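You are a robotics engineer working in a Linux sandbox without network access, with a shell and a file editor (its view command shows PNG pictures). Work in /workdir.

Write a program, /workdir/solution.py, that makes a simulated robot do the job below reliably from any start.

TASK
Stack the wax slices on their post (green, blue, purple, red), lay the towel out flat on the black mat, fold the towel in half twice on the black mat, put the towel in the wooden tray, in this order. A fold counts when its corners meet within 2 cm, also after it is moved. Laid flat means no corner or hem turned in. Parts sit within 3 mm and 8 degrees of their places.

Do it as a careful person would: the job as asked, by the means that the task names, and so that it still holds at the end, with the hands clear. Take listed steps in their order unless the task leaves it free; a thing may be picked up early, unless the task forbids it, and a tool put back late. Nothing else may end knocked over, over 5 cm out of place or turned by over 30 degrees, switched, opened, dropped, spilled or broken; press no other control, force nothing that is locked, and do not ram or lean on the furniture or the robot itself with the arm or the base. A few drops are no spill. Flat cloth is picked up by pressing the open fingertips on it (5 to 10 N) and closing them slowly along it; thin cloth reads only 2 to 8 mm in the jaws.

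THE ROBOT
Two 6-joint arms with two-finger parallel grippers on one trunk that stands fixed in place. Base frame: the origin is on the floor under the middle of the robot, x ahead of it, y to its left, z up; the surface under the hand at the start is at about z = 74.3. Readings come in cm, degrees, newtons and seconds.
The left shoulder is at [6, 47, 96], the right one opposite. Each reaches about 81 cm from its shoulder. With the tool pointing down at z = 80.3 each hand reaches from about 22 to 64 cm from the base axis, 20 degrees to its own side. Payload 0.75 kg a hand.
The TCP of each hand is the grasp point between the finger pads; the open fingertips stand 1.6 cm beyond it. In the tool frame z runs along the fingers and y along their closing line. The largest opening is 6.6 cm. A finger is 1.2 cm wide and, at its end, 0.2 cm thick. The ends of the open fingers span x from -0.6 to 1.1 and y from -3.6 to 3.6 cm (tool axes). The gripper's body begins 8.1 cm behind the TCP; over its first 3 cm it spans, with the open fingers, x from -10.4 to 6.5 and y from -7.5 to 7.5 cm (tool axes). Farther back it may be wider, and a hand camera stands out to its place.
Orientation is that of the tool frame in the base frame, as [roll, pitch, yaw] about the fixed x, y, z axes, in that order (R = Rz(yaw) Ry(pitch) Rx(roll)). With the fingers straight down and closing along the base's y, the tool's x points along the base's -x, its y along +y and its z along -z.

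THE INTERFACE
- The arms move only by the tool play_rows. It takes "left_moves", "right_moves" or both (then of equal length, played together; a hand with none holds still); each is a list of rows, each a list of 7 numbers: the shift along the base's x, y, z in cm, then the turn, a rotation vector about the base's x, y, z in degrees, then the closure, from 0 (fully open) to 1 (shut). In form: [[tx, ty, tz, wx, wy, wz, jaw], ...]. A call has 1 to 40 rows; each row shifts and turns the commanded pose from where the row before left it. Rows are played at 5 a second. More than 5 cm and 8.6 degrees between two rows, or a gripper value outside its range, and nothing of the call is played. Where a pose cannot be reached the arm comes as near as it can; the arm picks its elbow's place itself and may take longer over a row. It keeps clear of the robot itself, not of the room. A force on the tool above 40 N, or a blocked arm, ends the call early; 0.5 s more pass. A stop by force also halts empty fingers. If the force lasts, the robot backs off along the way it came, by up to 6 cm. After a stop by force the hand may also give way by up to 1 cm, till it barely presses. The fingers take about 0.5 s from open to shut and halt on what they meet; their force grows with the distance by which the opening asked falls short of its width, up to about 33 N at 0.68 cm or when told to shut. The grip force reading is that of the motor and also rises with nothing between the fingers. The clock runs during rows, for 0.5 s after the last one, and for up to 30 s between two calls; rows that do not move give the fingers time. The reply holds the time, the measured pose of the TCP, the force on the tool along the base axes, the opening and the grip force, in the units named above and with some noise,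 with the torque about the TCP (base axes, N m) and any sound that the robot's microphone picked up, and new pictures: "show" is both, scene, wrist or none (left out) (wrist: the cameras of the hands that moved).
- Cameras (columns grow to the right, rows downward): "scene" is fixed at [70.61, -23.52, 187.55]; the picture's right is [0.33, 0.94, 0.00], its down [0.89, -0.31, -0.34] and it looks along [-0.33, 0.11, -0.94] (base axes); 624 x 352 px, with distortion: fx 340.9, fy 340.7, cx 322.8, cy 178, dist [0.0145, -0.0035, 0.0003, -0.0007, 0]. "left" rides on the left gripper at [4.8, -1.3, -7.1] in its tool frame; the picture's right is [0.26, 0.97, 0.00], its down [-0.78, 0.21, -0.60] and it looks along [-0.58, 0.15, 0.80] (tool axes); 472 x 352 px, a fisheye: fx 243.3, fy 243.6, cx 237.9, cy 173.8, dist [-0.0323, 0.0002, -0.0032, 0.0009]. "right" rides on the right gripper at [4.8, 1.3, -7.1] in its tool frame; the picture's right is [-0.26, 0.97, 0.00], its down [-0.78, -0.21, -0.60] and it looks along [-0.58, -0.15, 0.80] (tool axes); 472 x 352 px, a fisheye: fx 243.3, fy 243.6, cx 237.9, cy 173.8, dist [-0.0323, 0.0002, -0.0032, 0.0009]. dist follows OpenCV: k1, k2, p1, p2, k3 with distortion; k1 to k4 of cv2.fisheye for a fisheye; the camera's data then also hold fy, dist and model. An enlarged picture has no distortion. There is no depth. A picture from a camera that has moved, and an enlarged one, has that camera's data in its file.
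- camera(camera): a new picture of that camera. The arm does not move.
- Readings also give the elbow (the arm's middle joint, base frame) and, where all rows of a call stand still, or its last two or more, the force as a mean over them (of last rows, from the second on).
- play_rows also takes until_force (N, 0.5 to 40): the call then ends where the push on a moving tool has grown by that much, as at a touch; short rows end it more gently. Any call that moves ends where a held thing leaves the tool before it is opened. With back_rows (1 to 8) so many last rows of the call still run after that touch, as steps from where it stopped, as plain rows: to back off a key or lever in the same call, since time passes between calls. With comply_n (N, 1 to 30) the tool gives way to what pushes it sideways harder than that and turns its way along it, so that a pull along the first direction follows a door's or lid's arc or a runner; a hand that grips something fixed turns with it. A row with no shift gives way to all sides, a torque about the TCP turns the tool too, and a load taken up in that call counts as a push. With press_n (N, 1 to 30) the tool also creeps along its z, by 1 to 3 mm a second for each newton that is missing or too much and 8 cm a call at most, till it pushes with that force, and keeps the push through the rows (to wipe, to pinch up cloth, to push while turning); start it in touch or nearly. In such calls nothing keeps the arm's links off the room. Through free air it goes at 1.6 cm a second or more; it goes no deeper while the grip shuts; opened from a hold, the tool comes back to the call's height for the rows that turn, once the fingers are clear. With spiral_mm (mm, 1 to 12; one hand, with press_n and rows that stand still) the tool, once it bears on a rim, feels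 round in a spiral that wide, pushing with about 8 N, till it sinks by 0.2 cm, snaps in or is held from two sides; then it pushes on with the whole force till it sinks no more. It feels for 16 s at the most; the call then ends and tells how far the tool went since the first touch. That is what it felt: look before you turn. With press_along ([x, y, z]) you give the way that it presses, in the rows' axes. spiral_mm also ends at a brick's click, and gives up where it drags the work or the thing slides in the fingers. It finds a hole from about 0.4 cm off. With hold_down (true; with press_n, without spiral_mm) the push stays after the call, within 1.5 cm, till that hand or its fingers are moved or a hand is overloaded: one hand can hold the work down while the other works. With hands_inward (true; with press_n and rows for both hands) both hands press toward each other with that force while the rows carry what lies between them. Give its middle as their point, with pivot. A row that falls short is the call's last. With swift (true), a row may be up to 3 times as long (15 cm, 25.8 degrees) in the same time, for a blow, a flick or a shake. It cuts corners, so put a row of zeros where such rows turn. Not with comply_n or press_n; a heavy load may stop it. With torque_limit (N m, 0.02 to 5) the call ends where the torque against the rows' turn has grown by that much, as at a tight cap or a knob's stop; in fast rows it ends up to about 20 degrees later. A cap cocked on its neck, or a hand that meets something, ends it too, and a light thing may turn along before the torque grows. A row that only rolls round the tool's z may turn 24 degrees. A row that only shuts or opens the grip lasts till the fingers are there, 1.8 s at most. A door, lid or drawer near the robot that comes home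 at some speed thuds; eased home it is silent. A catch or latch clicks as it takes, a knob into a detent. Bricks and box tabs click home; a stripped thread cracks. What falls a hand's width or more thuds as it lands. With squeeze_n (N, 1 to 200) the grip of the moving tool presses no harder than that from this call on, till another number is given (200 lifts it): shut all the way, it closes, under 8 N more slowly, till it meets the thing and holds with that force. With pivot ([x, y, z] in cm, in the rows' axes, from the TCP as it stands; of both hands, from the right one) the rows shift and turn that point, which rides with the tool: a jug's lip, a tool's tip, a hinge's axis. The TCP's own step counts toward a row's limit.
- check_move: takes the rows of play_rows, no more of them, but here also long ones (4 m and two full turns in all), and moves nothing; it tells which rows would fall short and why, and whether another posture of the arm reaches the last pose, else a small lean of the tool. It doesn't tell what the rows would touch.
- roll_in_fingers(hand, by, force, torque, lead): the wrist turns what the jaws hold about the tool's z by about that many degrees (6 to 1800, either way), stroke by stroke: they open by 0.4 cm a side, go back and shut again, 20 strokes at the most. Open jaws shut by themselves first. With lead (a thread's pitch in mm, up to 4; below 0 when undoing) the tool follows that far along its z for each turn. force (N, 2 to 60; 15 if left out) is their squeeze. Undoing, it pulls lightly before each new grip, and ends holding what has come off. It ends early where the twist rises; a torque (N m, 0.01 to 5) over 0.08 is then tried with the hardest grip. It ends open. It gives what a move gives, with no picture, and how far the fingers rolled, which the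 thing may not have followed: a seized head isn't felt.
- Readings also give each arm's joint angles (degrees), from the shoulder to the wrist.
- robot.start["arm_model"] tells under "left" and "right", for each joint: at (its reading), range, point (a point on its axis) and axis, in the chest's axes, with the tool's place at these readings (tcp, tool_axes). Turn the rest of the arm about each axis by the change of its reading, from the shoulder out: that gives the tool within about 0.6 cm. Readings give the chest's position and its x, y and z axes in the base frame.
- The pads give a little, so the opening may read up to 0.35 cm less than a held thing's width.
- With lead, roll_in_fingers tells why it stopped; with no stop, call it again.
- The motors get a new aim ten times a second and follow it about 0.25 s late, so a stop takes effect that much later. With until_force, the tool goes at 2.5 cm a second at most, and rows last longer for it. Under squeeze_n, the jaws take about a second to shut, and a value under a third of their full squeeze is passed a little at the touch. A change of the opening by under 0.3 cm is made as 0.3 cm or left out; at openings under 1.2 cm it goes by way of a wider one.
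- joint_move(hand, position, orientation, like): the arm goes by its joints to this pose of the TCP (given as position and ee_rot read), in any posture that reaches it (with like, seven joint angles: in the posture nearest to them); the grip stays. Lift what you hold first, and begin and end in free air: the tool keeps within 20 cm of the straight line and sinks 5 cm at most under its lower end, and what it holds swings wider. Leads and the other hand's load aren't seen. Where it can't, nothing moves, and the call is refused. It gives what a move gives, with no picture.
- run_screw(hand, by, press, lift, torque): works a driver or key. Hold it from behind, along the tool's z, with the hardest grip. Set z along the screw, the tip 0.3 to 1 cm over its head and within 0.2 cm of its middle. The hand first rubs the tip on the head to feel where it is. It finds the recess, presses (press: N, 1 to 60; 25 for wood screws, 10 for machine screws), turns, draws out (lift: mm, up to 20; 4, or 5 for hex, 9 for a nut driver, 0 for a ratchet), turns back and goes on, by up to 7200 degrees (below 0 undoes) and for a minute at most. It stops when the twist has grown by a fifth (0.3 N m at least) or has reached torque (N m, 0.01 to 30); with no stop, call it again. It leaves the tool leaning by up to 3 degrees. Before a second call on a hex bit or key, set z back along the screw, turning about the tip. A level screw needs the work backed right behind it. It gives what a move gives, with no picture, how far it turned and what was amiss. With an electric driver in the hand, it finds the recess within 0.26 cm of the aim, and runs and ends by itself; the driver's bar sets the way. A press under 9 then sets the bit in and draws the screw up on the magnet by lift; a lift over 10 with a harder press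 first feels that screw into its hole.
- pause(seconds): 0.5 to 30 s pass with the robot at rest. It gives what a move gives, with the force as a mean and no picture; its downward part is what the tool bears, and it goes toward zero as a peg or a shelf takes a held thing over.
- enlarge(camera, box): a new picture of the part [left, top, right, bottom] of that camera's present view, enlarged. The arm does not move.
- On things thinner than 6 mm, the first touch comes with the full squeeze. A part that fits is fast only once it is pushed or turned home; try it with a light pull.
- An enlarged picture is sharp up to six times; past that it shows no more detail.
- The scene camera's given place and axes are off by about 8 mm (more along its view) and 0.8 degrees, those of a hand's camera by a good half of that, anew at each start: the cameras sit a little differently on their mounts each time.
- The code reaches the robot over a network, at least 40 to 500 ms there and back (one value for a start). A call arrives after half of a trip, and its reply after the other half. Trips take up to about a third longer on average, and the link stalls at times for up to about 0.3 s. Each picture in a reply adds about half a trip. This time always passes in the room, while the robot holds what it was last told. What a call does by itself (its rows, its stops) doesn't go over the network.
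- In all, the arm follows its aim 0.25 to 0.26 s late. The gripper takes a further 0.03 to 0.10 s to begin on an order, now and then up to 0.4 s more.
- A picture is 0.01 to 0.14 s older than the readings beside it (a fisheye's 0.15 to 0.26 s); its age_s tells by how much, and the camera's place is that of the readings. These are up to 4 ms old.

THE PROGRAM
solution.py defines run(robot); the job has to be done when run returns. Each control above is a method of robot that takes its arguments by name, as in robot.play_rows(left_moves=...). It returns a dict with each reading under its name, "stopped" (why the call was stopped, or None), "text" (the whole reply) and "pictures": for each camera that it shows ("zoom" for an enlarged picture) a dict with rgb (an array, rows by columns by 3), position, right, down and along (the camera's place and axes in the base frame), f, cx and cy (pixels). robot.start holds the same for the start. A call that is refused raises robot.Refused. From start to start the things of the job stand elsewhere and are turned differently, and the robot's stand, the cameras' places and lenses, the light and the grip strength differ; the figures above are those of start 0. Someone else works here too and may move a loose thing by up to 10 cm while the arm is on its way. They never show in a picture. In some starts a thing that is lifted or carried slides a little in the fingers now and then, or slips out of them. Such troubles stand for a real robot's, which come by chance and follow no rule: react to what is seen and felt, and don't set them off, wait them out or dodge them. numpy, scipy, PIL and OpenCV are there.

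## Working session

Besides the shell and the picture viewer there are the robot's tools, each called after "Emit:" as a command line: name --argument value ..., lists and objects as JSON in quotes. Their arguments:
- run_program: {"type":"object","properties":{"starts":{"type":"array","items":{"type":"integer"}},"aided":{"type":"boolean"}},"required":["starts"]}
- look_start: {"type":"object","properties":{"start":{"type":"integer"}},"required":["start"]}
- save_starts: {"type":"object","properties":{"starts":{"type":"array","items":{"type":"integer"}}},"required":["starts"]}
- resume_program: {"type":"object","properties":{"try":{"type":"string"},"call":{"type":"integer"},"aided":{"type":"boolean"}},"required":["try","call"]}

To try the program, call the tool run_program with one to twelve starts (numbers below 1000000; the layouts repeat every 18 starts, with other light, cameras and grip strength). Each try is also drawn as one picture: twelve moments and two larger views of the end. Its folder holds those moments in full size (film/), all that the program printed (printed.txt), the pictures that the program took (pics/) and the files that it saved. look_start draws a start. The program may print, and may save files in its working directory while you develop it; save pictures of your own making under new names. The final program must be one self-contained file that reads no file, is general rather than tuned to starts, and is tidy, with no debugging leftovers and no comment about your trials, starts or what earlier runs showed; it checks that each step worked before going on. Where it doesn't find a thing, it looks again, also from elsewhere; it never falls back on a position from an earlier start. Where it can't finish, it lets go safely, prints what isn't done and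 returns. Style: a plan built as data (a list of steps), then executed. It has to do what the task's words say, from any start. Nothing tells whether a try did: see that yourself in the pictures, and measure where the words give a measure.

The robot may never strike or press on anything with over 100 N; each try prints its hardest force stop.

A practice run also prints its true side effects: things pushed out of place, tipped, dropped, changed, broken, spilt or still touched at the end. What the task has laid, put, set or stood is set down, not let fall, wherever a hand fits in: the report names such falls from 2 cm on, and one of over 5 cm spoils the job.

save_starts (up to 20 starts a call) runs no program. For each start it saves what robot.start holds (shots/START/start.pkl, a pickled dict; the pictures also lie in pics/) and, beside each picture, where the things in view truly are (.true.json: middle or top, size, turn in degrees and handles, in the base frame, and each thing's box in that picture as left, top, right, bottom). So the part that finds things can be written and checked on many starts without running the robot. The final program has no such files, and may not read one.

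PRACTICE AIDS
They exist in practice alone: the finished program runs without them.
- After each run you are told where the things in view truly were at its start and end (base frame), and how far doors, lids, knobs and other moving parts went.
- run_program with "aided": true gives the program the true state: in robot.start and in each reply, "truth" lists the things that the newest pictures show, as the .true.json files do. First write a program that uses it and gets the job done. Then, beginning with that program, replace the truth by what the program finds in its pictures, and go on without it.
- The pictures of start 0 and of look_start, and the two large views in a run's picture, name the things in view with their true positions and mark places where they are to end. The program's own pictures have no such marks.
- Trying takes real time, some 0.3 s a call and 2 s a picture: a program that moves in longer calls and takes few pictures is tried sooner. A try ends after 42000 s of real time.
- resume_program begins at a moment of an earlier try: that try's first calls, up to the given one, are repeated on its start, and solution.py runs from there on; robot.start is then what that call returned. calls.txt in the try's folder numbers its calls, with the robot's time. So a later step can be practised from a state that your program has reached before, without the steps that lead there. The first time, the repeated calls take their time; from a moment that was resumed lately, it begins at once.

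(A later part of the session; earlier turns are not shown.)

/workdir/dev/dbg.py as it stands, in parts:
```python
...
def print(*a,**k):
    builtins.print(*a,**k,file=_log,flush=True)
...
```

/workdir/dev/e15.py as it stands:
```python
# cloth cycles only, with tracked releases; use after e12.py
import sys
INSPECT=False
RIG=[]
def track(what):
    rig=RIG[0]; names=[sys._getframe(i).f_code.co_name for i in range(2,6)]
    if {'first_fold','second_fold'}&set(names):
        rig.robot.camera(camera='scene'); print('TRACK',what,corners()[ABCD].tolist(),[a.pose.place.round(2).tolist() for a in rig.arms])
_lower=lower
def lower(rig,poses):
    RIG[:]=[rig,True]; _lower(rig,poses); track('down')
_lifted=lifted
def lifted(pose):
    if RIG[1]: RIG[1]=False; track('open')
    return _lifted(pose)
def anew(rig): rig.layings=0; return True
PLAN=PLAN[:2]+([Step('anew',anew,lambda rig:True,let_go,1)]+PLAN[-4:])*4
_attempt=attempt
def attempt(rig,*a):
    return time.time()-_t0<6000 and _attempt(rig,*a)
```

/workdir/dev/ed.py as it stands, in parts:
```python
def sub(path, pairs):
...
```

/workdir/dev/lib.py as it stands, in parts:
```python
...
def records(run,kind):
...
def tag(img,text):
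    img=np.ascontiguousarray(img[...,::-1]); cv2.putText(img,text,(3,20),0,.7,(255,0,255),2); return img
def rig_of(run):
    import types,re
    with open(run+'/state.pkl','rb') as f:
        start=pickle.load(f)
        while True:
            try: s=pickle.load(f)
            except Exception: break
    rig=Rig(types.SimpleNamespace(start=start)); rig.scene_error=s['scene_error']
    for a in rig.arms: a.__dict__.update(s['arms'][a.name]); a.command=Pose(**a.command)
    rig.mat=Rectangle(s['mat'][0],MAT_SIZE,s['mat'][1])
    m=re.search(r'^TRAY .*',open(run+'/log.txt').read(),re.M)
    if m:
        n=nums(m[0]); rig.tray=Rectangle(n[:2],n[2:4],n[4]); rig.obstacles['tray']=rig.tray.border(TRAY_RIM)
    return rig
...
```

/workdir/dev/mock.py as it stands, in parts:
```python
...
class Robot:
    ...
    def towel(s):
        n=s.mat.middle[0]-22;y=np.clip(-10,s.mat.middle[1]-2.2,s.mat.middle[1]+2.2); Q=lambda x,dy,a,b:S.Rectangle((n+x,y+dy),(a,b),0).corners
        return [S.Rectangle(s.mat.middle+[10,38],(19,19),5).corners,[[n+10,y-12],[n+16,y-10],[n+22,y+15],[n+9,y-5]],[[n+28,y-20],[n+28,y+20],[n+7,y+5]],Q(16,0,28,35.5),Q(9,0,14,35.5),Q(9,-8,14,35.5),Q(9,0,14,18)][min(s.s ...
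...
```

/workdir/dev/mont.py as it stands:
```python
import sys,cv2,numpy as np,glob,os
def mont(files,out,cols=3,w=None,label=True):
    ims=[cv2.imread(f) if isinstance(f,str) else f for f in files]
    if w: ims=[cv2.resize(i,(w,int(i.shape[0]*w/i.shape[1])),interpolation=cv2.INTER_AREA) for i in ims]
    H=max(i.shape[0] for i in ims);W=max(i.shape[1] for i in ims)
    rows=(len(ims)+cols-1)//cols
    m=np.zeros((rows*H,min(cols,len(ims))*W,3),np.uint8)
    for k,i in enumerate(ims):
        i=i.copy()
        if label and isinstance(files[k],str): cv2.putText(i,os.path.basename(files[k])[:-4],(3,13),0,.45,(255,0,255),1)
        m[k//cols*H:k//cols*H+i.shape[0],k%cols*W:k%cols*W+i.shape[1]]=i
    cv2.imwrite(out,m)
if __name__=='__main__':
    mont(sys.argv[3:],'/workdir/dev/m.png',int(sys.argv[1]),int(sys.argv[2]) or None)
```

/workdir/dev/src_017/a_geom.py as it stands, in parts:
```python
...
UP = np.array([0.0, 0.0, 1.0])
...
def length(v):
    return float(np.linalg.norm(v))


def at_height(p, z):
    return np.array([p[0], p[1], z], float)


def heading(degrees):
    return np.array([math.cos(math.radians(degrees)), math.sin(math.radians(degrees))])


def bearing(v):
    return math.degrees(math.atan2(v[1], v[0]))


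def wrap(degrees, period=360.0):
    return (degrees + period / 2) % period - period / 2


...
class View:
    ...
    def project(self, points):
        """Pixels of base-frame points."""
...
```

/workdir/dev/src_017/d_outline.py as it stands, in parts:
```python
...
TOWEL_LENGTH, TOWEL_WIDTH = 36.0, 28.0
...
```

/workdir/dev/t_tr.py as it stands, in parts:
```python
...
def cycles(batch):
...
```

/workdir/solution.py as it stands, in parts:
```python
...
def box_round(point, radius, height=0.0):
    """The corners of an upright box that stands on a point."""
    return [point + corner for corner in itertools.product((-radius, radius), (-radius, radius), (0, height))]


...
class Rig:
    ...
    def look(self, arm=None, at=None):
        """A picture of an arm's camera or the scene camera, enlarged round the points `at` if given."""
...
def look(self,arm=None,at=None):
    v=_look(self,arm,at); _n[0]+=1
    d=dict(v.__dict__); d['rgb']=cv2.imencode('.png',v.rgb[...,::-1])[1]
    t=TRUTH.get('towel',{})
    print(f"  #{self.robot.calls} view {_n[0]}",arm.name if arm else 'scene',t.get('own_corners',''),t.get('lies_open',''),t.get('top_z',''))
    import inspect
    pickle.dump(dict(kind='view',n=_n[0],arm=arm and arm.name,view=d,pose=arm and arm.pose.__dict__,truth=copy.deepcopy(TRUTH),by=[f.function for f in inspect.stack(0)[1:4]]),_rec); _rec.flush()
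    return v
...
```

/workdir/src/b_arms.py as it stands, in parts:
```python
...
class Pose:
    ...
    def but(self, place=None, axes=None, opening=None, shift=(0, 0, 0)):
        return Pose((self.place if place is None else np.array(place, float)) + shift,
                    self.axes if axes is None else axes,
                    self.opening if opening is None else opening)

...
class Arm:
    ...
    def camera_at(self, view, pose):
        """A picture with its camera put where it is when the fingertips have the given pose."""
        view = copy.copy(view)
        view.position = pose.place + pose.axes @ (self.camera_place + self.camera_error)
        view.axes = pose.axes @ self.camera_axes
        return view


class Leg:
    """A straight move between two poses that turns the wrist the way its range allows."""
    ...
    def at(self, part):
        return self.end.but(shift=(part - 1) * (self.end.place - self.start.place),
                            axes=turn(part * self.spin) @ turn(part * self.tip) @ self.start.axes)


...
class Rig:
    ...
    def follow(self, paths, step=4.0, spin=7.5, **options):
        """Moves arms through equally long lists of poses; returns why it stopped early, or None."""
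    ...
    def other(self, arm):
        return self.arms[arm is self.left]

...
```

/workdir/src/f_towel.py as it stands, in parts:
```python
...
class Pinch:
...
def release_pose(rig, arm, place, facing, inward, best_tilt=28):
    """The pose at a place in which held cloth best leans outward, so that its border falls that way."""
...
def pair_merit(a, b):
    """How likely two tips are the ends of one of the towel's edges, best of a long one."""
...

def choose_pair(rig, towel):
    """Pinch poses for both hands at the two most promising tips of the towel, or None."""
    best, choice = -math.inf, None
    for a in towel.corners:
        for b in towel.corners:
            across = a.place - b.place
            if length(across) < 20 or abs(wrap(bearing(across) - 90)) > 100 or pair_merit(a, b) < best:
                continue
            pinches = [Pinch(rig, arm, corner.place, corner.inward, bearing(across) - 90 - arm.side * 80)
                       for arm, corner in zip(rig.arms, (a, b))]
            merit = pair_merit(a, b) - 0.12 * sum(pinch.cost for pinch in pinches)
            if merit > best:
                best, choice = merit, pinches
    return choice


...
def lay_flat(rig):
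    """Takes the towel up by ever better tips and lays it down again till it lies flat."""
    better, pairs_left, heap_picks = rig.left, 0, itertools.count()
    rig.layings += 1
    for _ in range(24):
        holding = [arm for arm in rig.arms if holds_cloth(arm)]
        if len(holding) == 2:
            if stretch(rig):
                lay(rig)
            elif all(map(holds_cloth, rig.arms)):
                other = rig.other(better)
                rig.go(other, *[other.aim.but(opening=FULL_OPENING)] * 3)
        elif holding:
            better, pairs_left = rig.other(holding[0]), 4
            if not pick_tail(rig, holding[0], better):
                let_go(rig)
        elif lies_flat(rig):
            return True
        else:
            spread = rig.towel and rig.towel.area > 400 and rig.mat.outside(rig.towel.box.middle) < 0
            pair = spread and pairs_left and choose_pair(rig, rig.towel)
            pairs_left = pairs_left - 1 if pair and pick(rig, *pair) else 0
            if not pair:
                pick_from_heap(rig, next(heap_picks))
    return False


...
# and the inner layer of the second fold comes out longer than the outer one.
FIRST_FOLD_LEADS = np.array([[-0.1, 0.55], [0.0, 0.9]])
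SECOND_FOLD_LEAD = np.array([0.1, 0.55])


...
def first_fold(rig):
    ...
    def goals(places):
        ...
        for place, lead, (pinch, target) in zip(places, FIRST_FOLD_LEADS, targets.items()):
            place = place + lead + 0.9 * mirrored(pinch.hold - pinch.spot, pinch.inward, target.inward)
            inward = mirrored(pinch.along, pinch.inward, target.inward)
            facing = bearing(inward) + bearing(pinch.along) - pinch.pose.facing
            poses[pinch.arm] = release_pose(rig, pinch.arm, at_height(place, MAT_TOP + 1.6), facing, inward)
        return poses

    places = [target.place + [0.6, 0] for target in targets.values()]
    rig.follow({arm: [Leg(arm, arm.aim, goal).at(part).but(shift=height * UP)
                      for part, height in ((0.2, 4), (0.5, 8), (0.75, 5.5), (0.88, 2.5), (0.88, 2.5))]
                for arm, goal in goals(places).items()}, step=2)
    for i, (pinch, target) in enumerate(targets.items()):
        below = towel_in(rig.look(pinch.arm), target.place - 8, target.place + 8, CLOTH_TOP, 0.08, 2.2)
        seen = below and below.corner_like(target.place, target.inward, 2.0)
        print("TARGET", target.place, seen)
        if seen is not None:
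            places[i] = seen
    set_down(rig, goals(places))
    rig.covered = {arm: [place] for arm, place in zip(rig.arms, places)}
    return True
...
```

```bash
cd /workdir/dev; cat > t_b2.py <<'E'
from t_tr import *
f=lambda v,n=2:' '.join('%4.1f'%x for x in v[:n])
mid=lambda p:(p.min(0)+p.max(0))/2
mx=lambda c:max(length((p-q)[:2]) for p in c for q in c)
print('drag| left.mid-true | AB moved | depth | hand-AB | down CD-hand | CD-AB down, open, end | D-A C-B | jaw')
E=[]
for c in [c for b in sys.argv[1:] for c in cycles(b)]:
    if ('f2','end') not in c or ('f2','down') not in c: continue
    S=c['f2','SLANT']; d,o,e=(c['f2',k] for k in('down','open','end')); h=c['f2','down','h'][1]; E.append(e)
    print('%2s %2d'%(c['s'],c['drag']),'|',f(S[:2]-mid(d[:2])[:2]),'|',f(mid(e[:2])-mid(d[:2])),'| %.1f |'%S[6],f(h-mid(d[:2]),3),'|',f(mid(d[2:])-h,3),'|',f(mid(d[2:])-mid(d[:2])),',',f(mid(o[2:])-mid(o[:2])),',',f(mid(e[2:])-mid(e[:2])),'|',f(e[3]-e[0]),',',f(e[2]-e[1]),'| %.2f'%c['f2','hold','right'][-1],'way %.0f'%bearing(S[4:6]))
for dx in (0,-.2,-.4,-.6):
    print(dx,[(dy,round(np.mean([mx(e+np.outer([0,0,1,1],[dx,dy,0])) for e in E]),2),sum(mx(e+np.outer([0,0,1,1],[dx,dy,0]))<1.8 for e in E)) for dy in (0,-.3,-.5,-.7,-.9)],len(E))
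E
python3 t_b2.py 18 | sed 's/np.float64//g; s/np.int64//g'
```

```text
drag| left.mid-true | AB moved | depth | hand-AB | down CD-hand | CD-AB down, open, end | D-A C-B | jaw
 0  7 |  0.3  0.8 |  0.0  0.0 | 1.9 |  7.7  0.5  1.9 | -6.7  0.5 -0.2 |  1.0  1.0 ,  0.9  1.5 ,  0.7  1.4 |  0.6  0.8 ,  0.8  2.1 | 0.42 way 93
 0  5 |  0.3  0.6 |  0.0  0.1 | 3.7 |  7.6 -1.2  1.8 | -4.9  1.5  0.3 |  2.7  0.3 ,  2.2  0.6 ,  1.9  0.6 |  2.3  0.0 ,  1.5  1.3 | 0.38 way 92
 0  6 |  0.4  0.6 |  0.0  0.2 | 2.6 |  7.7 -1.0  1.9 | -6.1  0.5  0.9 |  1.7 -0.5 ,  0.9  0.2 ,  0.8  0.1 |  0.7 -0.4 ,  1.0  0.7 | 0.42 way 89
 1 14 |  0.4 -0.5 |  0.0  0.0 | 1.6 |  7.8 -0.5  2.2 | -6.6  1.9  0.2 |  1.1  1.4 ,  1.1  1.9 ,  0.9  1.7 |  0.9  0.6 ,  0.9  2.7 | 0.44 way 93
 1 14 |  0.4 -0.6 |  0.1  0.1 | 1.8 |  7.6 -1.1  1.8 | -6.7  1.7 -0.0 |  0.9  0.5 ,  0.7  1.0 ,  0.7  1.0 |  1.1  0.8 ,  0.3  1.1 | 0.44 way 92
 2  7 |  0.5 -0.4 |  0.0  0.1 | 1.7 |  8.1 -0.2  2.5 | -7.4  1.1  0.1 |  0.7  0.9 ,  0.1  0.7 ,  0.0  0.7 | -0.5  0.1 ,  0.5  1.2 | 0.39 way 95
 2  8 |  0.2  0.3 |  0.0  0.3 | 2.2 |  7.6 -1.0  2.1 | -6.2  0.5  1.3 |  1.3 -0.5 ,  0.4 -0.0 ,  0.0 -0.1 |  0.5 -0.2 , -0.5  0.0 | 0.42 way 89
 3  2 |  0.1  0.1 |  0.1  0.2 | 2.7 |  7.4 -1.4  2.2 | -6.7  0.8  0.2 |  0.7 -0.6 ,  0.2 -0.4 ,  0.1 -0.4 |  0.9  0.2 , -0.7 -0.9 | 0.42 way 88
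 5 10 |  0.6  0.1 | -0.0  0.0 | 1.9 |  8.1  0.0  2.1 | -7.0  0.8  0.2 |  1.1  0.8 ,  0.6  1.0 ,  0.4  0.9 |  0.5  0.6 ,  0.4  1.2 | 0.41 way 92
 6  6 | -0.1 -0.4 |  0.0  0.1 | 2.0 |  7.2 -1.6  2.2 | -5.8  1.1 -1.0 |  1.4 -0.5 ,  0.8 -0.1 ,  0.6 -0.2 |  1.2 -0.1 ,  0.1 -0.2 | 0.43 way 87
 6  5 | -0.1 -0.2 |  0.0  0.0 | 2.6 |  7.4 -1.6  2.1 | -6.8  1.5 -0.5 |  0.6 -0.1 ,  0.3  0.2 ,  0.2  0.2 |  0.3 -1.0 ,  0.0  1.4 | 0.45 way 91
 6  5 | -0.0  0.0 |  0.0  0.0 | 1.8 |  7.2 -1.0  1.9 | -5.7  1.1  0.9 |  1.5  0.2 ,  0.8  1.1 ,  0.6  1.0 |  1.0  0.6 ,  0.2  1.5 | 0.43 way 90
 7  2 | -0.3  0.2 |  0.1  0.1 | 1.9 |  7.2 -0.9  1.6 | -6.3  1.5 -0.3 |  0.9  0.6 ,  0.6  0.7 ,  0.4  0.6 |  0.4  0.2 ,  0.5  1.0 | 0.41 way 87
 7  2 | -0.3  0.5 |  0.0  0.1 | 2.1 |  6.9 -1.0  1.6 | -5.8  0.7  1.2 |  1.1 -0.3 ,  0.5  0.8 ,  0.5  0.7 |  0.6 -0.6 ,  0.4  2.0 | 0.43 way 91
 7  1 | -0.2  0.4 |  0.0  0.1 | 3.1 |  7.0 -1.0  1.7 | -5.6  1.8  0.3 |  1.4  0.8 ,  1.0  1.1 ,  1.0  1.0 |  0.8  0.2 ,  1.2  1.9 | 0.38 way 89
 8 11 |  0.3  0.1 |  0.0  0.0 | 2.4 |  7.0 -2.4  1.9 | -5.6  2.3  0.4 |  1.5 -0.1 ,  1.3  0.0 ,  1.0  0.1 |  1.9  0.0 ,  0.1  0.2 | 0.39 way 83
 8 11 |  0.3  0.1 |  0.0  0.0 | 2.4 |  7.5 -1.2  2.1 | -7.0  1.4 -0.3 |  0.5  0.2 ,  0.3  0.6 ,  0.2  0.6 |  0.0 -0.3 ,  0.5  1.6 | 0.43 way 90
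 8 11 |  0.3  0.2 |  0.0  0.1 | 3.0 |  7.4 -1.6  1.8 | -6.6  0.9  1.8 |  0.8 -0.8 ,  0.3  1.0 ,  0.2  1.0 |  1.0  0.5 , -0.6  1.6 | 0.39 way 89
 8 10 |  0.3  0.1 |  0.0  0.0 | 3.8 |  7.7 -2.4  1.7 | -7.3  1.8 -0.4 |  0.4 -0.7 ,  0.2 -0.1 ,  0.0 -0.1 |  0.1 -1.0 ,  0.0  0.8 | 0.43 way 92
 9  2 | -0.0  0.2 |  0.0  0.0 | 1.8 |  7.3 -0.1  2.1 | -6.6  1.3 -0.1 |  0.7  1.2 ,  0.3  1.3 ,  0.2  1.3 |  0.6  1.1 , -0.2  1.6 | 0.39 way 92
 9  1 | -0.0  0.1 |  0.0  0.0 | 2.1 |  7.3 -1.2  1.9 | -6.0  1.0  0.5 |  1.3 -0.2 ,  0.6  0.5 ,  0.6  0.4 |  1.0 -0.1 ,  0.1  1.0 | 0.39 way 91
10  0 | -0.5  0.0 | -0.1  0.0 | 3.0 |  6.6 -0.4  1.4 | -5.9  1.2  0.2 |  0.7  0.8 ,  0.8  1.2 ,  0.6  1.3 | -0.1  0.4 ,  1.2  2.1 | 0.41 way 93
11 16 |  1.0  0.5 | -0.0  0.0 | 2.8 |  8.3 -1.1  2.2 | -6.4  1.1  0.4 |  2.0  0.0 ,  1.7  0.6 ,  1.6  0.6 |  1.3 -1.3 ,  1.9  2.4 | 0.36 way 89
11 18 |  1.0  0.5 | -0.1  0.0 | 2.1 |  8.2 -0.3  1.8 | -6.7  1.0  0.2 |  1.5  0.6 ,  1.1  1.0 ,  1.0  1.0 |  0.4 -0.6 ,  1.6  2.6 | 0.41 way 92
0 [(0, (1.88), 12), (-0.3, (1.75), 12), (-0.5, (1.71), 14), (-0.7, (1.7), 15), (-0.9, (1.73), 13)] 24
-0.2 [(0, (1.82), 13), (-0.3, (1.68), 15), (-0.5, (1.64), 16), (-0.7, (1.62), 16), (-0.9, (1.63), 14)] 24
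-0.4 [(0, (1.78), 12), (-0.3, (1.64), 17), (-0.5, (1.59), 18), (-0.7, (1.57), 17), (-0.9, (1.58), 15)] 24
-0.6 [(0, (1.77), 14), (-0.3, (1.63), 18), (-0.5, (1.56), 18), (-0.7, (1.55), 17), (-0.9, (1.58), 15)] 24
```

```bash
cd /workdir/dev; cat > t_b3.py <<'E'
from t_tr import *
mid=lambda p:(p.min(0)+p.max(0))/2
X=[];Y=[]
for c in [c for b in sys.argv[1:] for c in cycles(b)]:
    if ('f2','end') not in c or ('f2','down') not in c: continue
    S=c['f2','SLANT']; e=c['f2','end']; H=c['f2','hold','right']; T=c['f2','target'][-1]; way=S[4:6]; e1=c['f1','end']
    X.append(dict(depth=S[6],way=bearing(way)-90,way0=bearing(H[2:4])-90,dway=bearing(way)-bearing(H[2:4]),bite=H[:2]@H[2:4],slantR=S[6]-H[:2]@H[2:4],slantL=(S[:2]-T[:2])@way,seen=(T[-2:]-T[:2])@way,jaw=H[-1],drag=c['drag'],
      holdx=H[0],CDy=(e1[2]-e1[3])[1],CDx=(e1[2]-e1[3])[0],BAx=(e1[1]-e1[0])[0],BAy=(e1[1]-e1[0])[1],hz=c['f2','down','h'][1][2]))
    Y.append(np.r_[(mid(e[2:])-mid(e[:2]))[:2],(e[2]-e[3])[:2],(e[1]-e[0]-e1[1]+e1[0])[:2]])
K=list(X[0]); A=np.array([[x[k] for k in K] for x in X]); Y=np.array(Y); print(len(A),{k:(round(m,2),round(s,2)) for k,m,s in zip(K,A.mean(0).tolist(),A.std(0).tolist())}); A=A-A.mean(0)
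def loo(cols,y):
    M=np.c_[np.ones(len(A)),A[:,cols]]; b=np.linalg.lstsq(M,y,rcond=None)[0]; h=np.diag(M@np.linalg.pinv(M)); return np.sqrt(np.mean(((y-M@b)/(1-h))**2)),b
for name,y in zip(('offx','offy','CDx','CDy','dBAx','dBAy'),Y.T):
    print(name,'mean %.2f sd %.2f'%(y.mean(),y.std()))
    for n in (1,2,3):
        for cols in sorted(itertools.combinations(range(len(K)),n),key=lambda c:loo(list(c),y)[0])[:2]: s,b=loo(list(cols),y); print('   %.2f'%s,[K[i] for i in cols],b[1:])
E
python3 t_b3.py 18
```

```text
24 {'depth': (2.37, 0.6), 'way': (0.43, 2.58), 'way0': (0.12, 2.46), 'dway': (0.31, 0.57), 'bite': (2.79, 0.1), 'slantR': (-0.42, 0.62), 'slantL': (0.33, 0.43), 'seen': (0.13, 0.29), 'jaw': (0.41, 0.02), 'drag': (7.25, 5.0), 'holdx': (-0.12, 0.16), 'CDy': (1.25, 0.46), 'CDx': (-0.1, 0.49), 'BAx': (0.19, 0.82), 'BAy': (0.03, 0.39), 'hz': (76.88, 0.15)}
offx mean 0.60 sd 0.47
   0.45 ['CDy'] [-0.49]
   0.47 ['jaw'] [-9.32]
   0.42 ['dway', 'jaw'] [  0.37 -12.34]
   0.43 ['CDy', 'CDx'] [-0.56  0.35]
   0.38 ['way0', 'jaw', 'holdx'] [ -0.1  -12.96  -2.13]
   0.39 ['dway', 'jaw', 'CDx'] [  0.37 -14.22   0.37]
offy mean 0.65 sd 0.53
   0.50 ['way'] [0.11]
   0.51 ['way0'] [0.1]
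   0.50 ['way', 'CDx'] [0.12 0.29]
   0.50 ['seen', 'BAy'] [0.79 0.46]
   0.48 ['seen', 'CDy', 'BAy'] [ 0.92 -0.38  0.58]
   0.49 ['way', 'seen', 'CDx'] [0.11 0.62 0.32]
CDx mean 0.08 sd 0.62
   0.52 ['CDx'] [0.79]
   0.57 ['BAx'] [0.39]
   0.47 ['way', 'CDx'] [0.1  0.96]
   0.48 ['way0', 'CDx'] [0.1  0.97]
   0.42 ['way', 'CDx', 'BAx'] [0.12 0.76 0.31]
   0.43 ['way0', 'CDx', 'BAx'] [0.12 0.78 0.3 ]
CDy mean 0.98 sd 0.61
   0.53 ['CDy'] [-0.77]
   0.54 ['holdx'] [-2.24]
   0.44 ['holdx', 'CDy'] [-2.03 -0.7 ]
   0.44 ['way', 'CDy'] [ 0.12 -0.8 ]
   0.42 ['way', 'holdx', 'CDy'] [ 0.07 -1.33 -0.74]
   0.43 ['way', 'CDy', 'BAy'] [ 0.1  -0.88  0.37]
dBAx mean 0.15 sd 0.24
   0.22 ['BAx'] [0.17]
   0.24 ['way'] [-0.04]
   0.21 ['bite', 'BAx'] [-0.8   0.15]
   0.22 ['dway', 'BAx'] [-0.13  0.17]
   0.19 ['dway', 'jaw', 'BAx'] [-0.19  4.84  0.13]
   0.21 ['way', 'way0', 'jaw'] [-0.2   0.16  6.53]
dBAy mean -0.32 sd 0.55
   0.50 ['CDy'] [0.66]
   0.52 ['drag'] [-0.05]
   0.42 ['CDy', 'BAy'] [ 0.83 -0.74]
   0.45 ['holdx', 'CDy'] [1.55 0.61]
   0.40 ['drag', 'CDy', 'BAy'] [-0.03  0.72 -0.67]
   0.40 ['way', 'CDy', 'BAy'] [-0.06  0.81 -0.59]
```

```bash
cd /workdir/dev; cp -r ../src src_018; python3 - <<'E'
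from ed import sub
sub('/workdir/src/f_towel.py',[
("FIRST_FOLD_LEADS = np.array([[-0.1, 0.55], [0.0, 0.9]])\nSECOND_FOLD_LEAD = np.array([0.1, 0.55])\n",
 """FIRST_FOLD_LEADS = np.array([[-0.9, 0.65], [-0.5, 0.8]])
SECOND_FOLD_LEAD = np.array([-0.2, -0.05])

# Part of the way, added height and part of the hands' turn: the hands come down early and turn late,
# so that the upper layer stays drawn and cannot buckle ahead of them.
FIRST_FOLD_ARC = ((0.2, 4, 0.1), (0.45, 7.5, 0.3), (0.68, 3, 0.55), (0.82, 1, 1), (0.82, 1, 1))
"""),
("""    rig.follow({arm: [Leg(arm, arm.aim, goal).at(part).but(shift=height * UP)
                      for part, height in ((0.2, 4), (0.5, 8), (0.75, 5.5), (0.88, 2.5), (0.88, 2.5))]
                for arm, goal in goals(places).items()}, step=2)
""","""    legs = {arm: Leg(arm, arm.aim, goal) for arm, goal in goals(places).items()}
    rig.follow({arm: [leg.at(turned).but(place=leg.at(part).place + height * UP) for part, height, turned in FIRST_FOLD_ARC]
                for arm, leg in legs.items()}, step=2)
"""),
(("def choose_pair(rig, towel):","            pinches = [Pinch"),
'''def choose_pair(rig, towel, with_worst):
    """Pinches for both hands at the two most promising tips of the towel, or None; one may have to be its worst."""
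    best, choice = -math.inf, None
    worst = min(towel.corners, key=lambda corner: corner.neatness, default=None)
    for a, b in itertools.permutations(towel.corners, 2):
        across = a.place - b.place
        if (length(across) > 20 and abs(wrap(bearing(across) - 90)) < 100 and pair_merit(a, b) > best
                and (worst in (a, b) or not with_worst)):
'''),
("rig.other(holding[0]), 4","rig.other(holding[0]), 6"),
("""            pair = spread and pairs_left and choose_pair(rig, rig.towel)
""","""            snagged = spread and pairs_left == 3 and rig.towel.area > 0.85 * TOWEL_LENGTH * TOWEL_WIDTH
            pair = spread and pairs_left and choose_pair(rig, rig.towel, with_worst=snagged)
"""),
])
E
cat ed.py; sed -n '/^def choose_pair/,/return choice/p' ../src/f_towel.py
```

```text
def sub(path, pairs):
    path='/workdir/src/'+path; s=open(path).read()
    for a,b in pairs:
        if isinstance(a,tuple):
            i=s.index(a[0]); j=s.index(a[1],i) if a[1] else len(s); s=s[:i]+b+s[j:]
        else:
            assert s.count(a)==1,(a,s.count(a)); s=s.replace(a,b)
    open(path,'w').write(s)
def choose_pair(rig, towel):
    """Pinch poses for both hands at the two most promising tips of the towel, or None."""
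    best, choice = -math.inf, None
    for a in towel.corners:
        for b in towel.corners:
            across = a.place - b.place
            if length(across) < 20 or abs(wrap(bearing(across) - 90)) > 100 or pair_merit(a, b) < best:
                continue
            pinches = [Pinch(rig, arm, corner.place, corner.inward, bearing(across) - 90 - arm.side * 80)
                       for arm, corner in zip(rig.arms, (a, b))]
            merit = pair_merit(a, b) - 0.12 * sum(pinch.cost for pinch in pinches)
            if merit > best:
                best, choice = merit, pinches
    return choiceTraceback (most recent call last):
  File "<stdin>", line 2, in <module>
  File "/workdir/dev/ed.py", line 2, in sub
    path='/workdir/src/'+path; s=open(path).read()
                                 ~~~~^^^^^^
FileNotFoundError: [Errno 2] No such file or directory: '/workdir/src//workdir/src/f_towel.py'
```

```bash
cd /workdir/dev; python3 - <<'E'
from ed import sub
sub('f_towel.py',[
("FIRST_FOLD_LEADS = np.array([[-0.1, 0.55], [0.0, 0.9]])\nSECOND_FOLD_LEAD = np.array([0.1, 0.55])\n",
 """FIRST_FOLD_LEADS = np.array([[-0.9, 0.65], [-0.5, 0.8]])
SECOND_FOLD_LEAD = np.array([-0.2, -0.05])

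# Part of the way, added height and part of the hands' turn: the hands come down early and turn late,
# so that the upper layer stays drawn and cannot buckle ahead of them.
FIRST_FOLD_ARC = ((0.2, 4, 0.1), (0.45, 7.5, 0.3), (0.68, 3, 0.55), (0.82, 1, 1), (0.82, 1, 1))
"""),
("""    rig.follow({arm: [Leg(arm, arm.aim, goal).at(part).but(shift=height * UP)
                      for part, height in ((0.2, 4), (0.5, 8), (0.75, 5.5), (0.88, 2.5), (0.88, 2.5))]
                for arm, goal in goals(places).items()}, step=2)
""","""    legs = {arm: Leg(arm, arm.aim, goal) for arm, goal in goals(places).items()}
    rig.follow({arm: [leg.at(turned).but(place=leg.at(part).place + height * UP) for part, height, turned in FIRST_FOLD_ARC]
                for arm, leg in legs.items()}, step=2)
"""),
(("def choose_pair(rig, towel):","            pinches = [Pinch"),
'''def choose_pair(rig, towel, with_worst):
    """Pinches for both hands at the two most promising tips of the towel, or None; one may have to be its worst."""
    best, choice = -math.inf, None
    worst = min(towel.corners, key=lambda corner: corner.neatness, default=None)
    for a, b in itertools.permutations(towel.corners, 2):
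        across = a.place - b.place
        if (length(across) > 20 and abs(wrap(bearing(across) - 90)) < 100 and pair_merit(a, b) > best
                and (worst in (a, b) or not with_worst)):
'''),
("rig.other(holding[0]), 4","rig.other(holding[0]), 6"),
("""            pair = spread and pairs_left and choose_pair(rig, rig.towel)
""","""            snagged = spread and pairs_left == 3 and rig.towel.area > 0.85 * TOWEL_LENGTH * TOWEL_WIDTH
            pair = spread and pairs_left and choose_pair(rig, rig.towel, with_worst=snagged)
"""),
])
E
cat > t_vis.py <<'E'
from t_tr import *
ims=[]
for s in (0,3,11):
    run=f'/workdir/runs/018_start{s}'; rig=rig_of(run); c=[c for c in cycles(18) if c['s']==str(s) and ('f1','down') in c][0]
    R=[r for r in records(run,'view') if r['by'][0]=='first_fold'][:2]
    for r,arm,k in zip(R,rig.arms,(0,3)):
        A=c['f1','down'][k]; inward=heading(-45*arm.side); g=release_pose(rig,arm,at_height(A[:2]+2.7*inward+FIRST_FOLD_LEADS[k>0],75.9),-135*arm.side,inward)
        im=r['view'].rgb.copy()
        for part,h,col in ((.82,4,(255,0,0)),(.86,4,(0,255,0)),(.9,4,(0,0,255)),(.82,3,(255,0,255))):
            v=arm.camera_at(r['view'],g.but(place=g.place+[(1-part)*24,0,h-1.6])); cv2.circle(im,tuple(v.project(A).astype(int).tolist()),4,col,-1)
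        ims.append(tag(im,f'{s} {arm.name}'))
mont(ims,'m.png',3)
E
python3 t_vis.py
```

```text
Traceback (most recent call last):
  File "/workdir/dev/t_vis.py", line 7, in <module>
    A=c['f1','down'][k]; inward=heading(-45*arm.side); g=release_pose(rig,arm,at_height(A[:2]+2.7*inward+FIRST_FOLD_LEADS[k>0],75.9),-135*arm.side,inward)
                                                                              ~~~~~~~~~^^^^^^^^^^^^^^^^^^^^^^^^^^^^^^^^^^^^^^^^^^^^^
  File "/workdir/src/a_geom.py", line 29, in at_height
    return np.array([p[0], p[1], z], float)
                     ~^^^
IndexError: index 0 is out of bounds for axis 0 with size 0
```

View /workdir/dev/m.png

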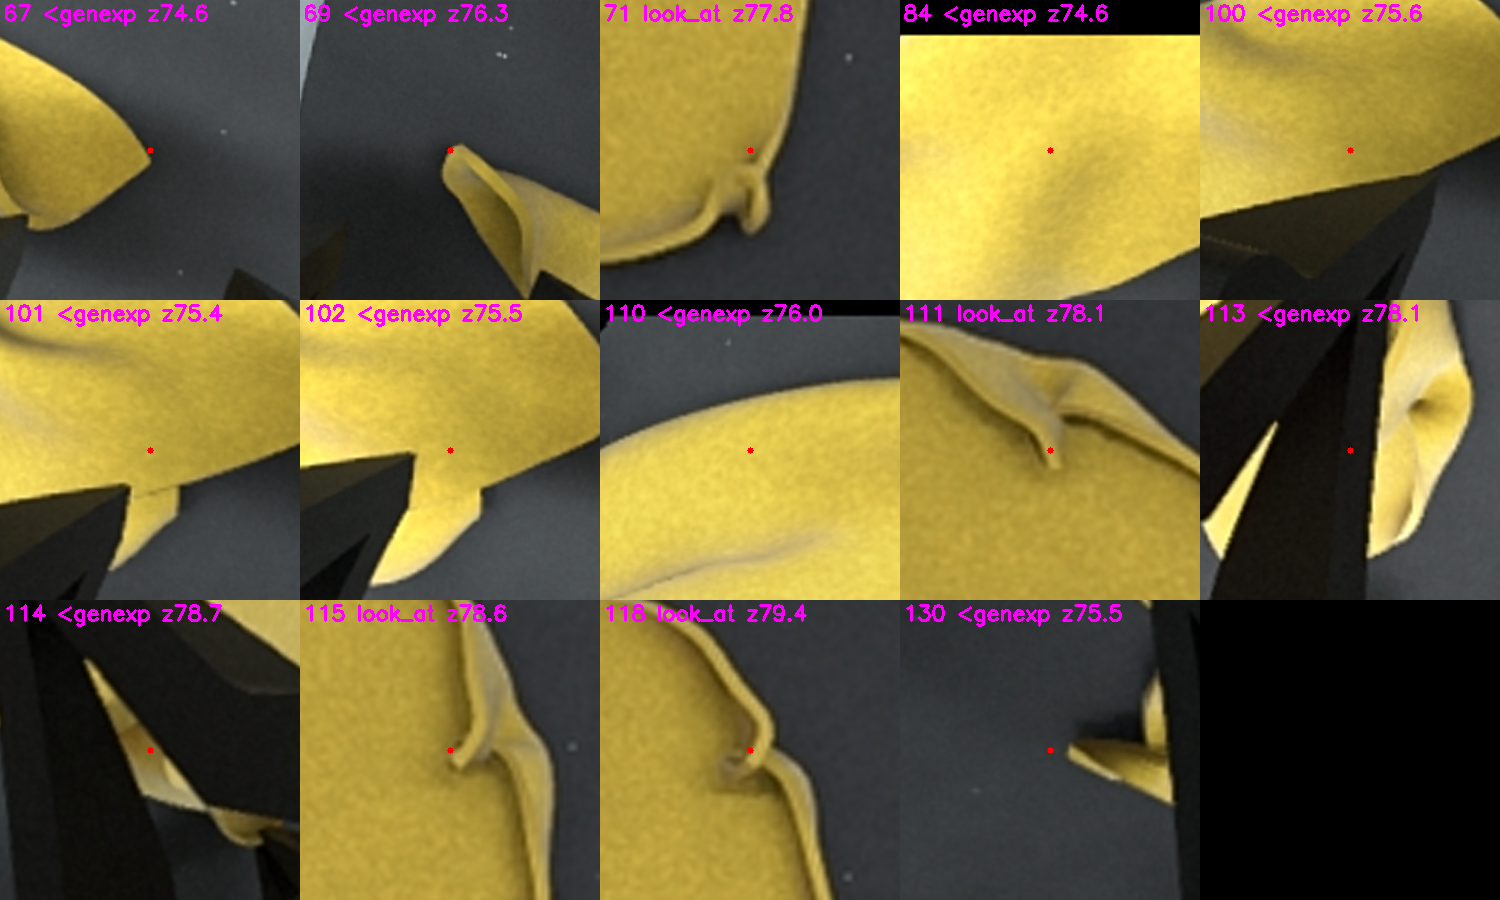

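```bash
cd /workdir/dev; sed -i 's/LEADS\[k>0\]/LEADS[int(k>0)]/' t_vis.py; python3 t_vis.py
```

```text
Traceback (most recent call last):
  File "/workdir/dev/t_vis.py", line 7, in <module>
    A=c['f1','down'][k]; inward=heading(-45*arm.side); g=release_pose(rig,arm,at_height(A[:2]+2.7*inward+FIRST_FOLD_LEADS[int(k>0)],75.9),-135*arm.side,inward)
                                                         ~~~~~~~~~~~~^^^^^^^^^^^^^^^^^^^^^^^^^^^^^^^^^^^^^^^^^^^^^^^^^^^^^^^^^^^^^^^^^^^^^^^^^^^^^^^^^^^^^^^^^^
  File "/workdir/src/f_towel.py", line 118, in release_pose
    return rig.easiest(arm, poses, rig.tub_rim)
           ~~~~~~~~~~~^^^^^^^^^^^^^^^^^^^^^^^^^
  File "/workdir/src/b_arms.py", line 263, in easiest
    room = min(self.clearance(pose.backed(distance), *more_obstacles) for distance in (0, 5))
  File "/workdir/src/b_arms.py", line 263, in <genexpr>
    room = min(self.clearance(pose.backed(distance), *more_obstacles) for distance in (0, 5))
               ~~~~~~~~~~~~~~^^^^^^^^^^^^^^^^^^^^^^^^^^^^^^^^^^^^^^^^
  File "/workdir/src/b_arms.py", line 257, in clearance
    return min(map(pose.clearance, (*self.obstacles.values(), *more_obstacles)), default=math.inf)
  File "/workdir/src/b_arms.py", line 50, in clearance
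    local, boxes = ((points - self.place) @ self.axes)[:, None], HAND_BOXES.copy()
                     ~~~~~~~^~~~~~~~~~~~
TypeError: unsupported operand type(s) for -: 'NoneType' and 'float'
```

View /workdir/dev/m.png

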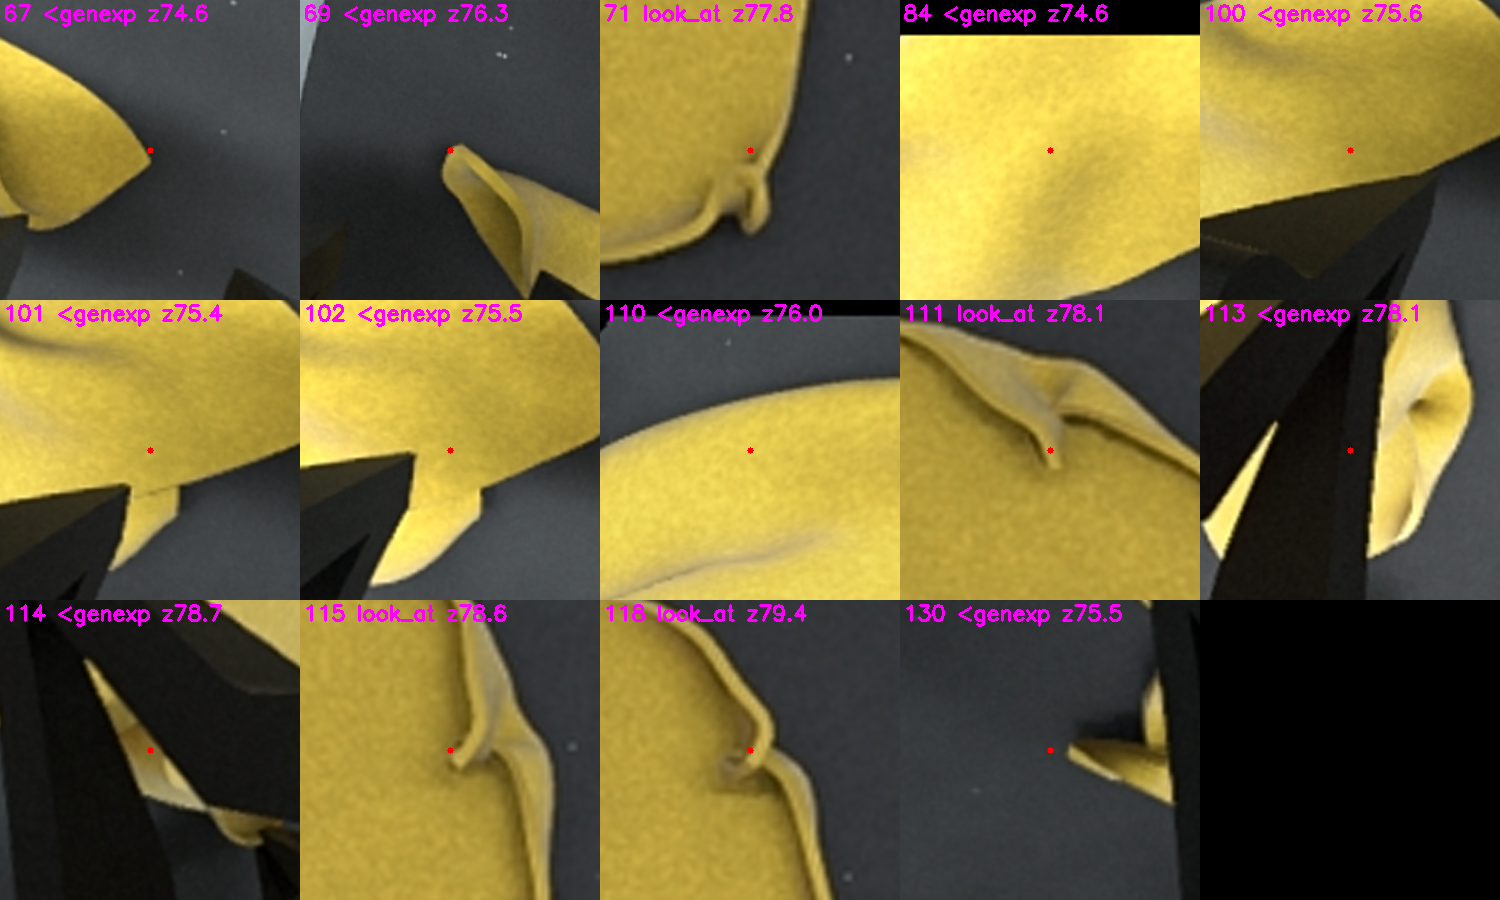

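```bash
cd /workdir/dev; sed -i "s/rig.scene_error=s\['scene_error'\]/rig.scene_error=s['scene_error']; rig.tub_rim=np.array([[200.,200,79]])/" lib.py; rm m.png; python3 t_vis.py && echo ok
```

```text
ok
```

View /workdir/dev/m.png

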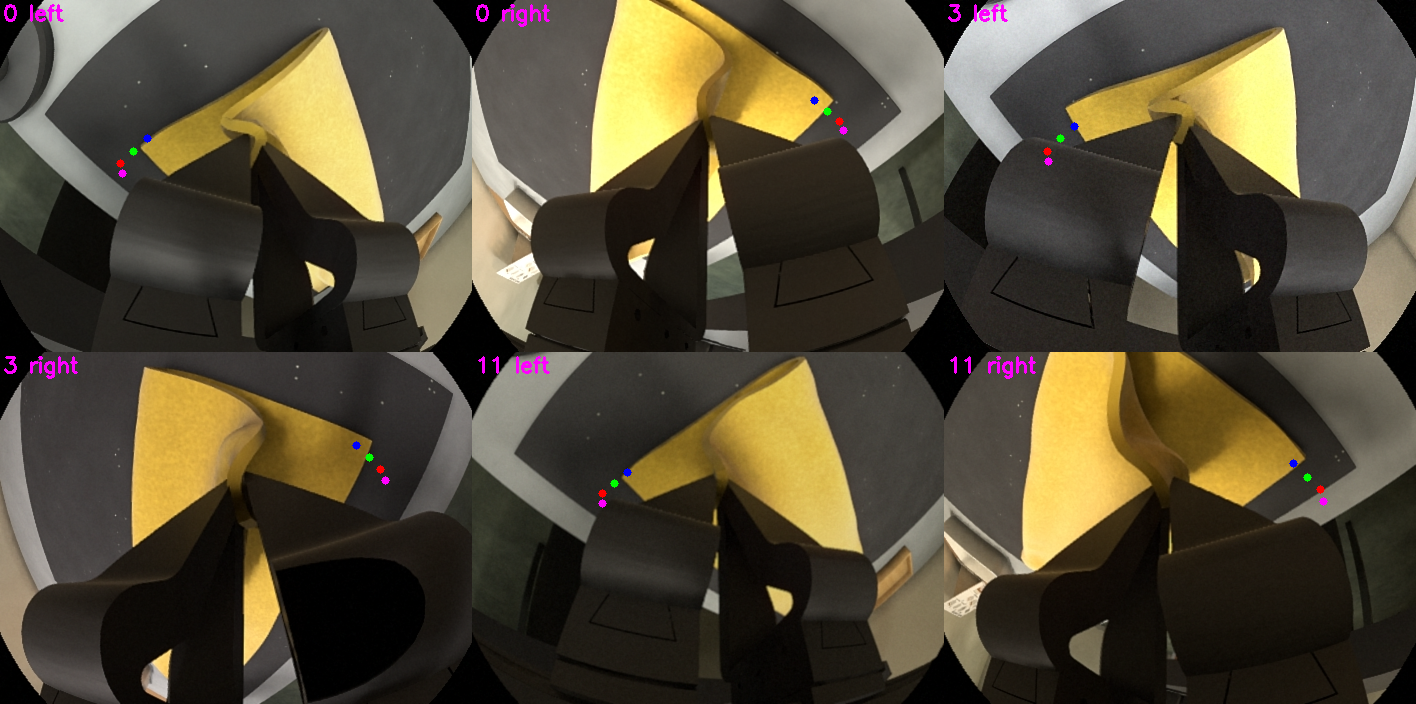

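```bash
cd /workdir/dev; python3 - <<'E'
from ed import sub
sub('f_towel.py',[("(0.68, 3, 0.55), (0.82, 1, 1), (0.82, 1, 1))","(0.68, 3, 0.55), (0.8, 1, 0.85), (0.9, 0.5, 1), (0.9, 0.5, 1))")])
s=open('e15.py').read()
s=s.replace("_lower=lower\n","    if what=='down' and 'first_fold' in names: [rig.look(a) for a in rig.arms]; rig.look(at=box_round(at_height(rig.mat.middle-[10,0],75),22))\n_lower=lower\n")
open('e15.py','w').write(s)
E
./build.sh dev/e12.py dev/e15.py; echo 'PLAN=PLAN[:6]' >> ../solution.py; timeout 570 python3 -W ignore mock.py 1 2>&1 | tail; grep -E '^(CHECK|All|Not)' /tmp/mock/log.txt; ./build.sh dev/e12.py dev/e15.py
```

```text
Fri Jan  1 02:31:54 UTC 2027
1 done 6 225.8
CHECK find the black mat True
CHECK find the tray, the post and the towel True
CHECK lay the towel out flat True
CHECK fold the towel once True
CHECK fold the towel again True
All steps are done.
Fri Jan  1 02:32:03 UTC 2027
```

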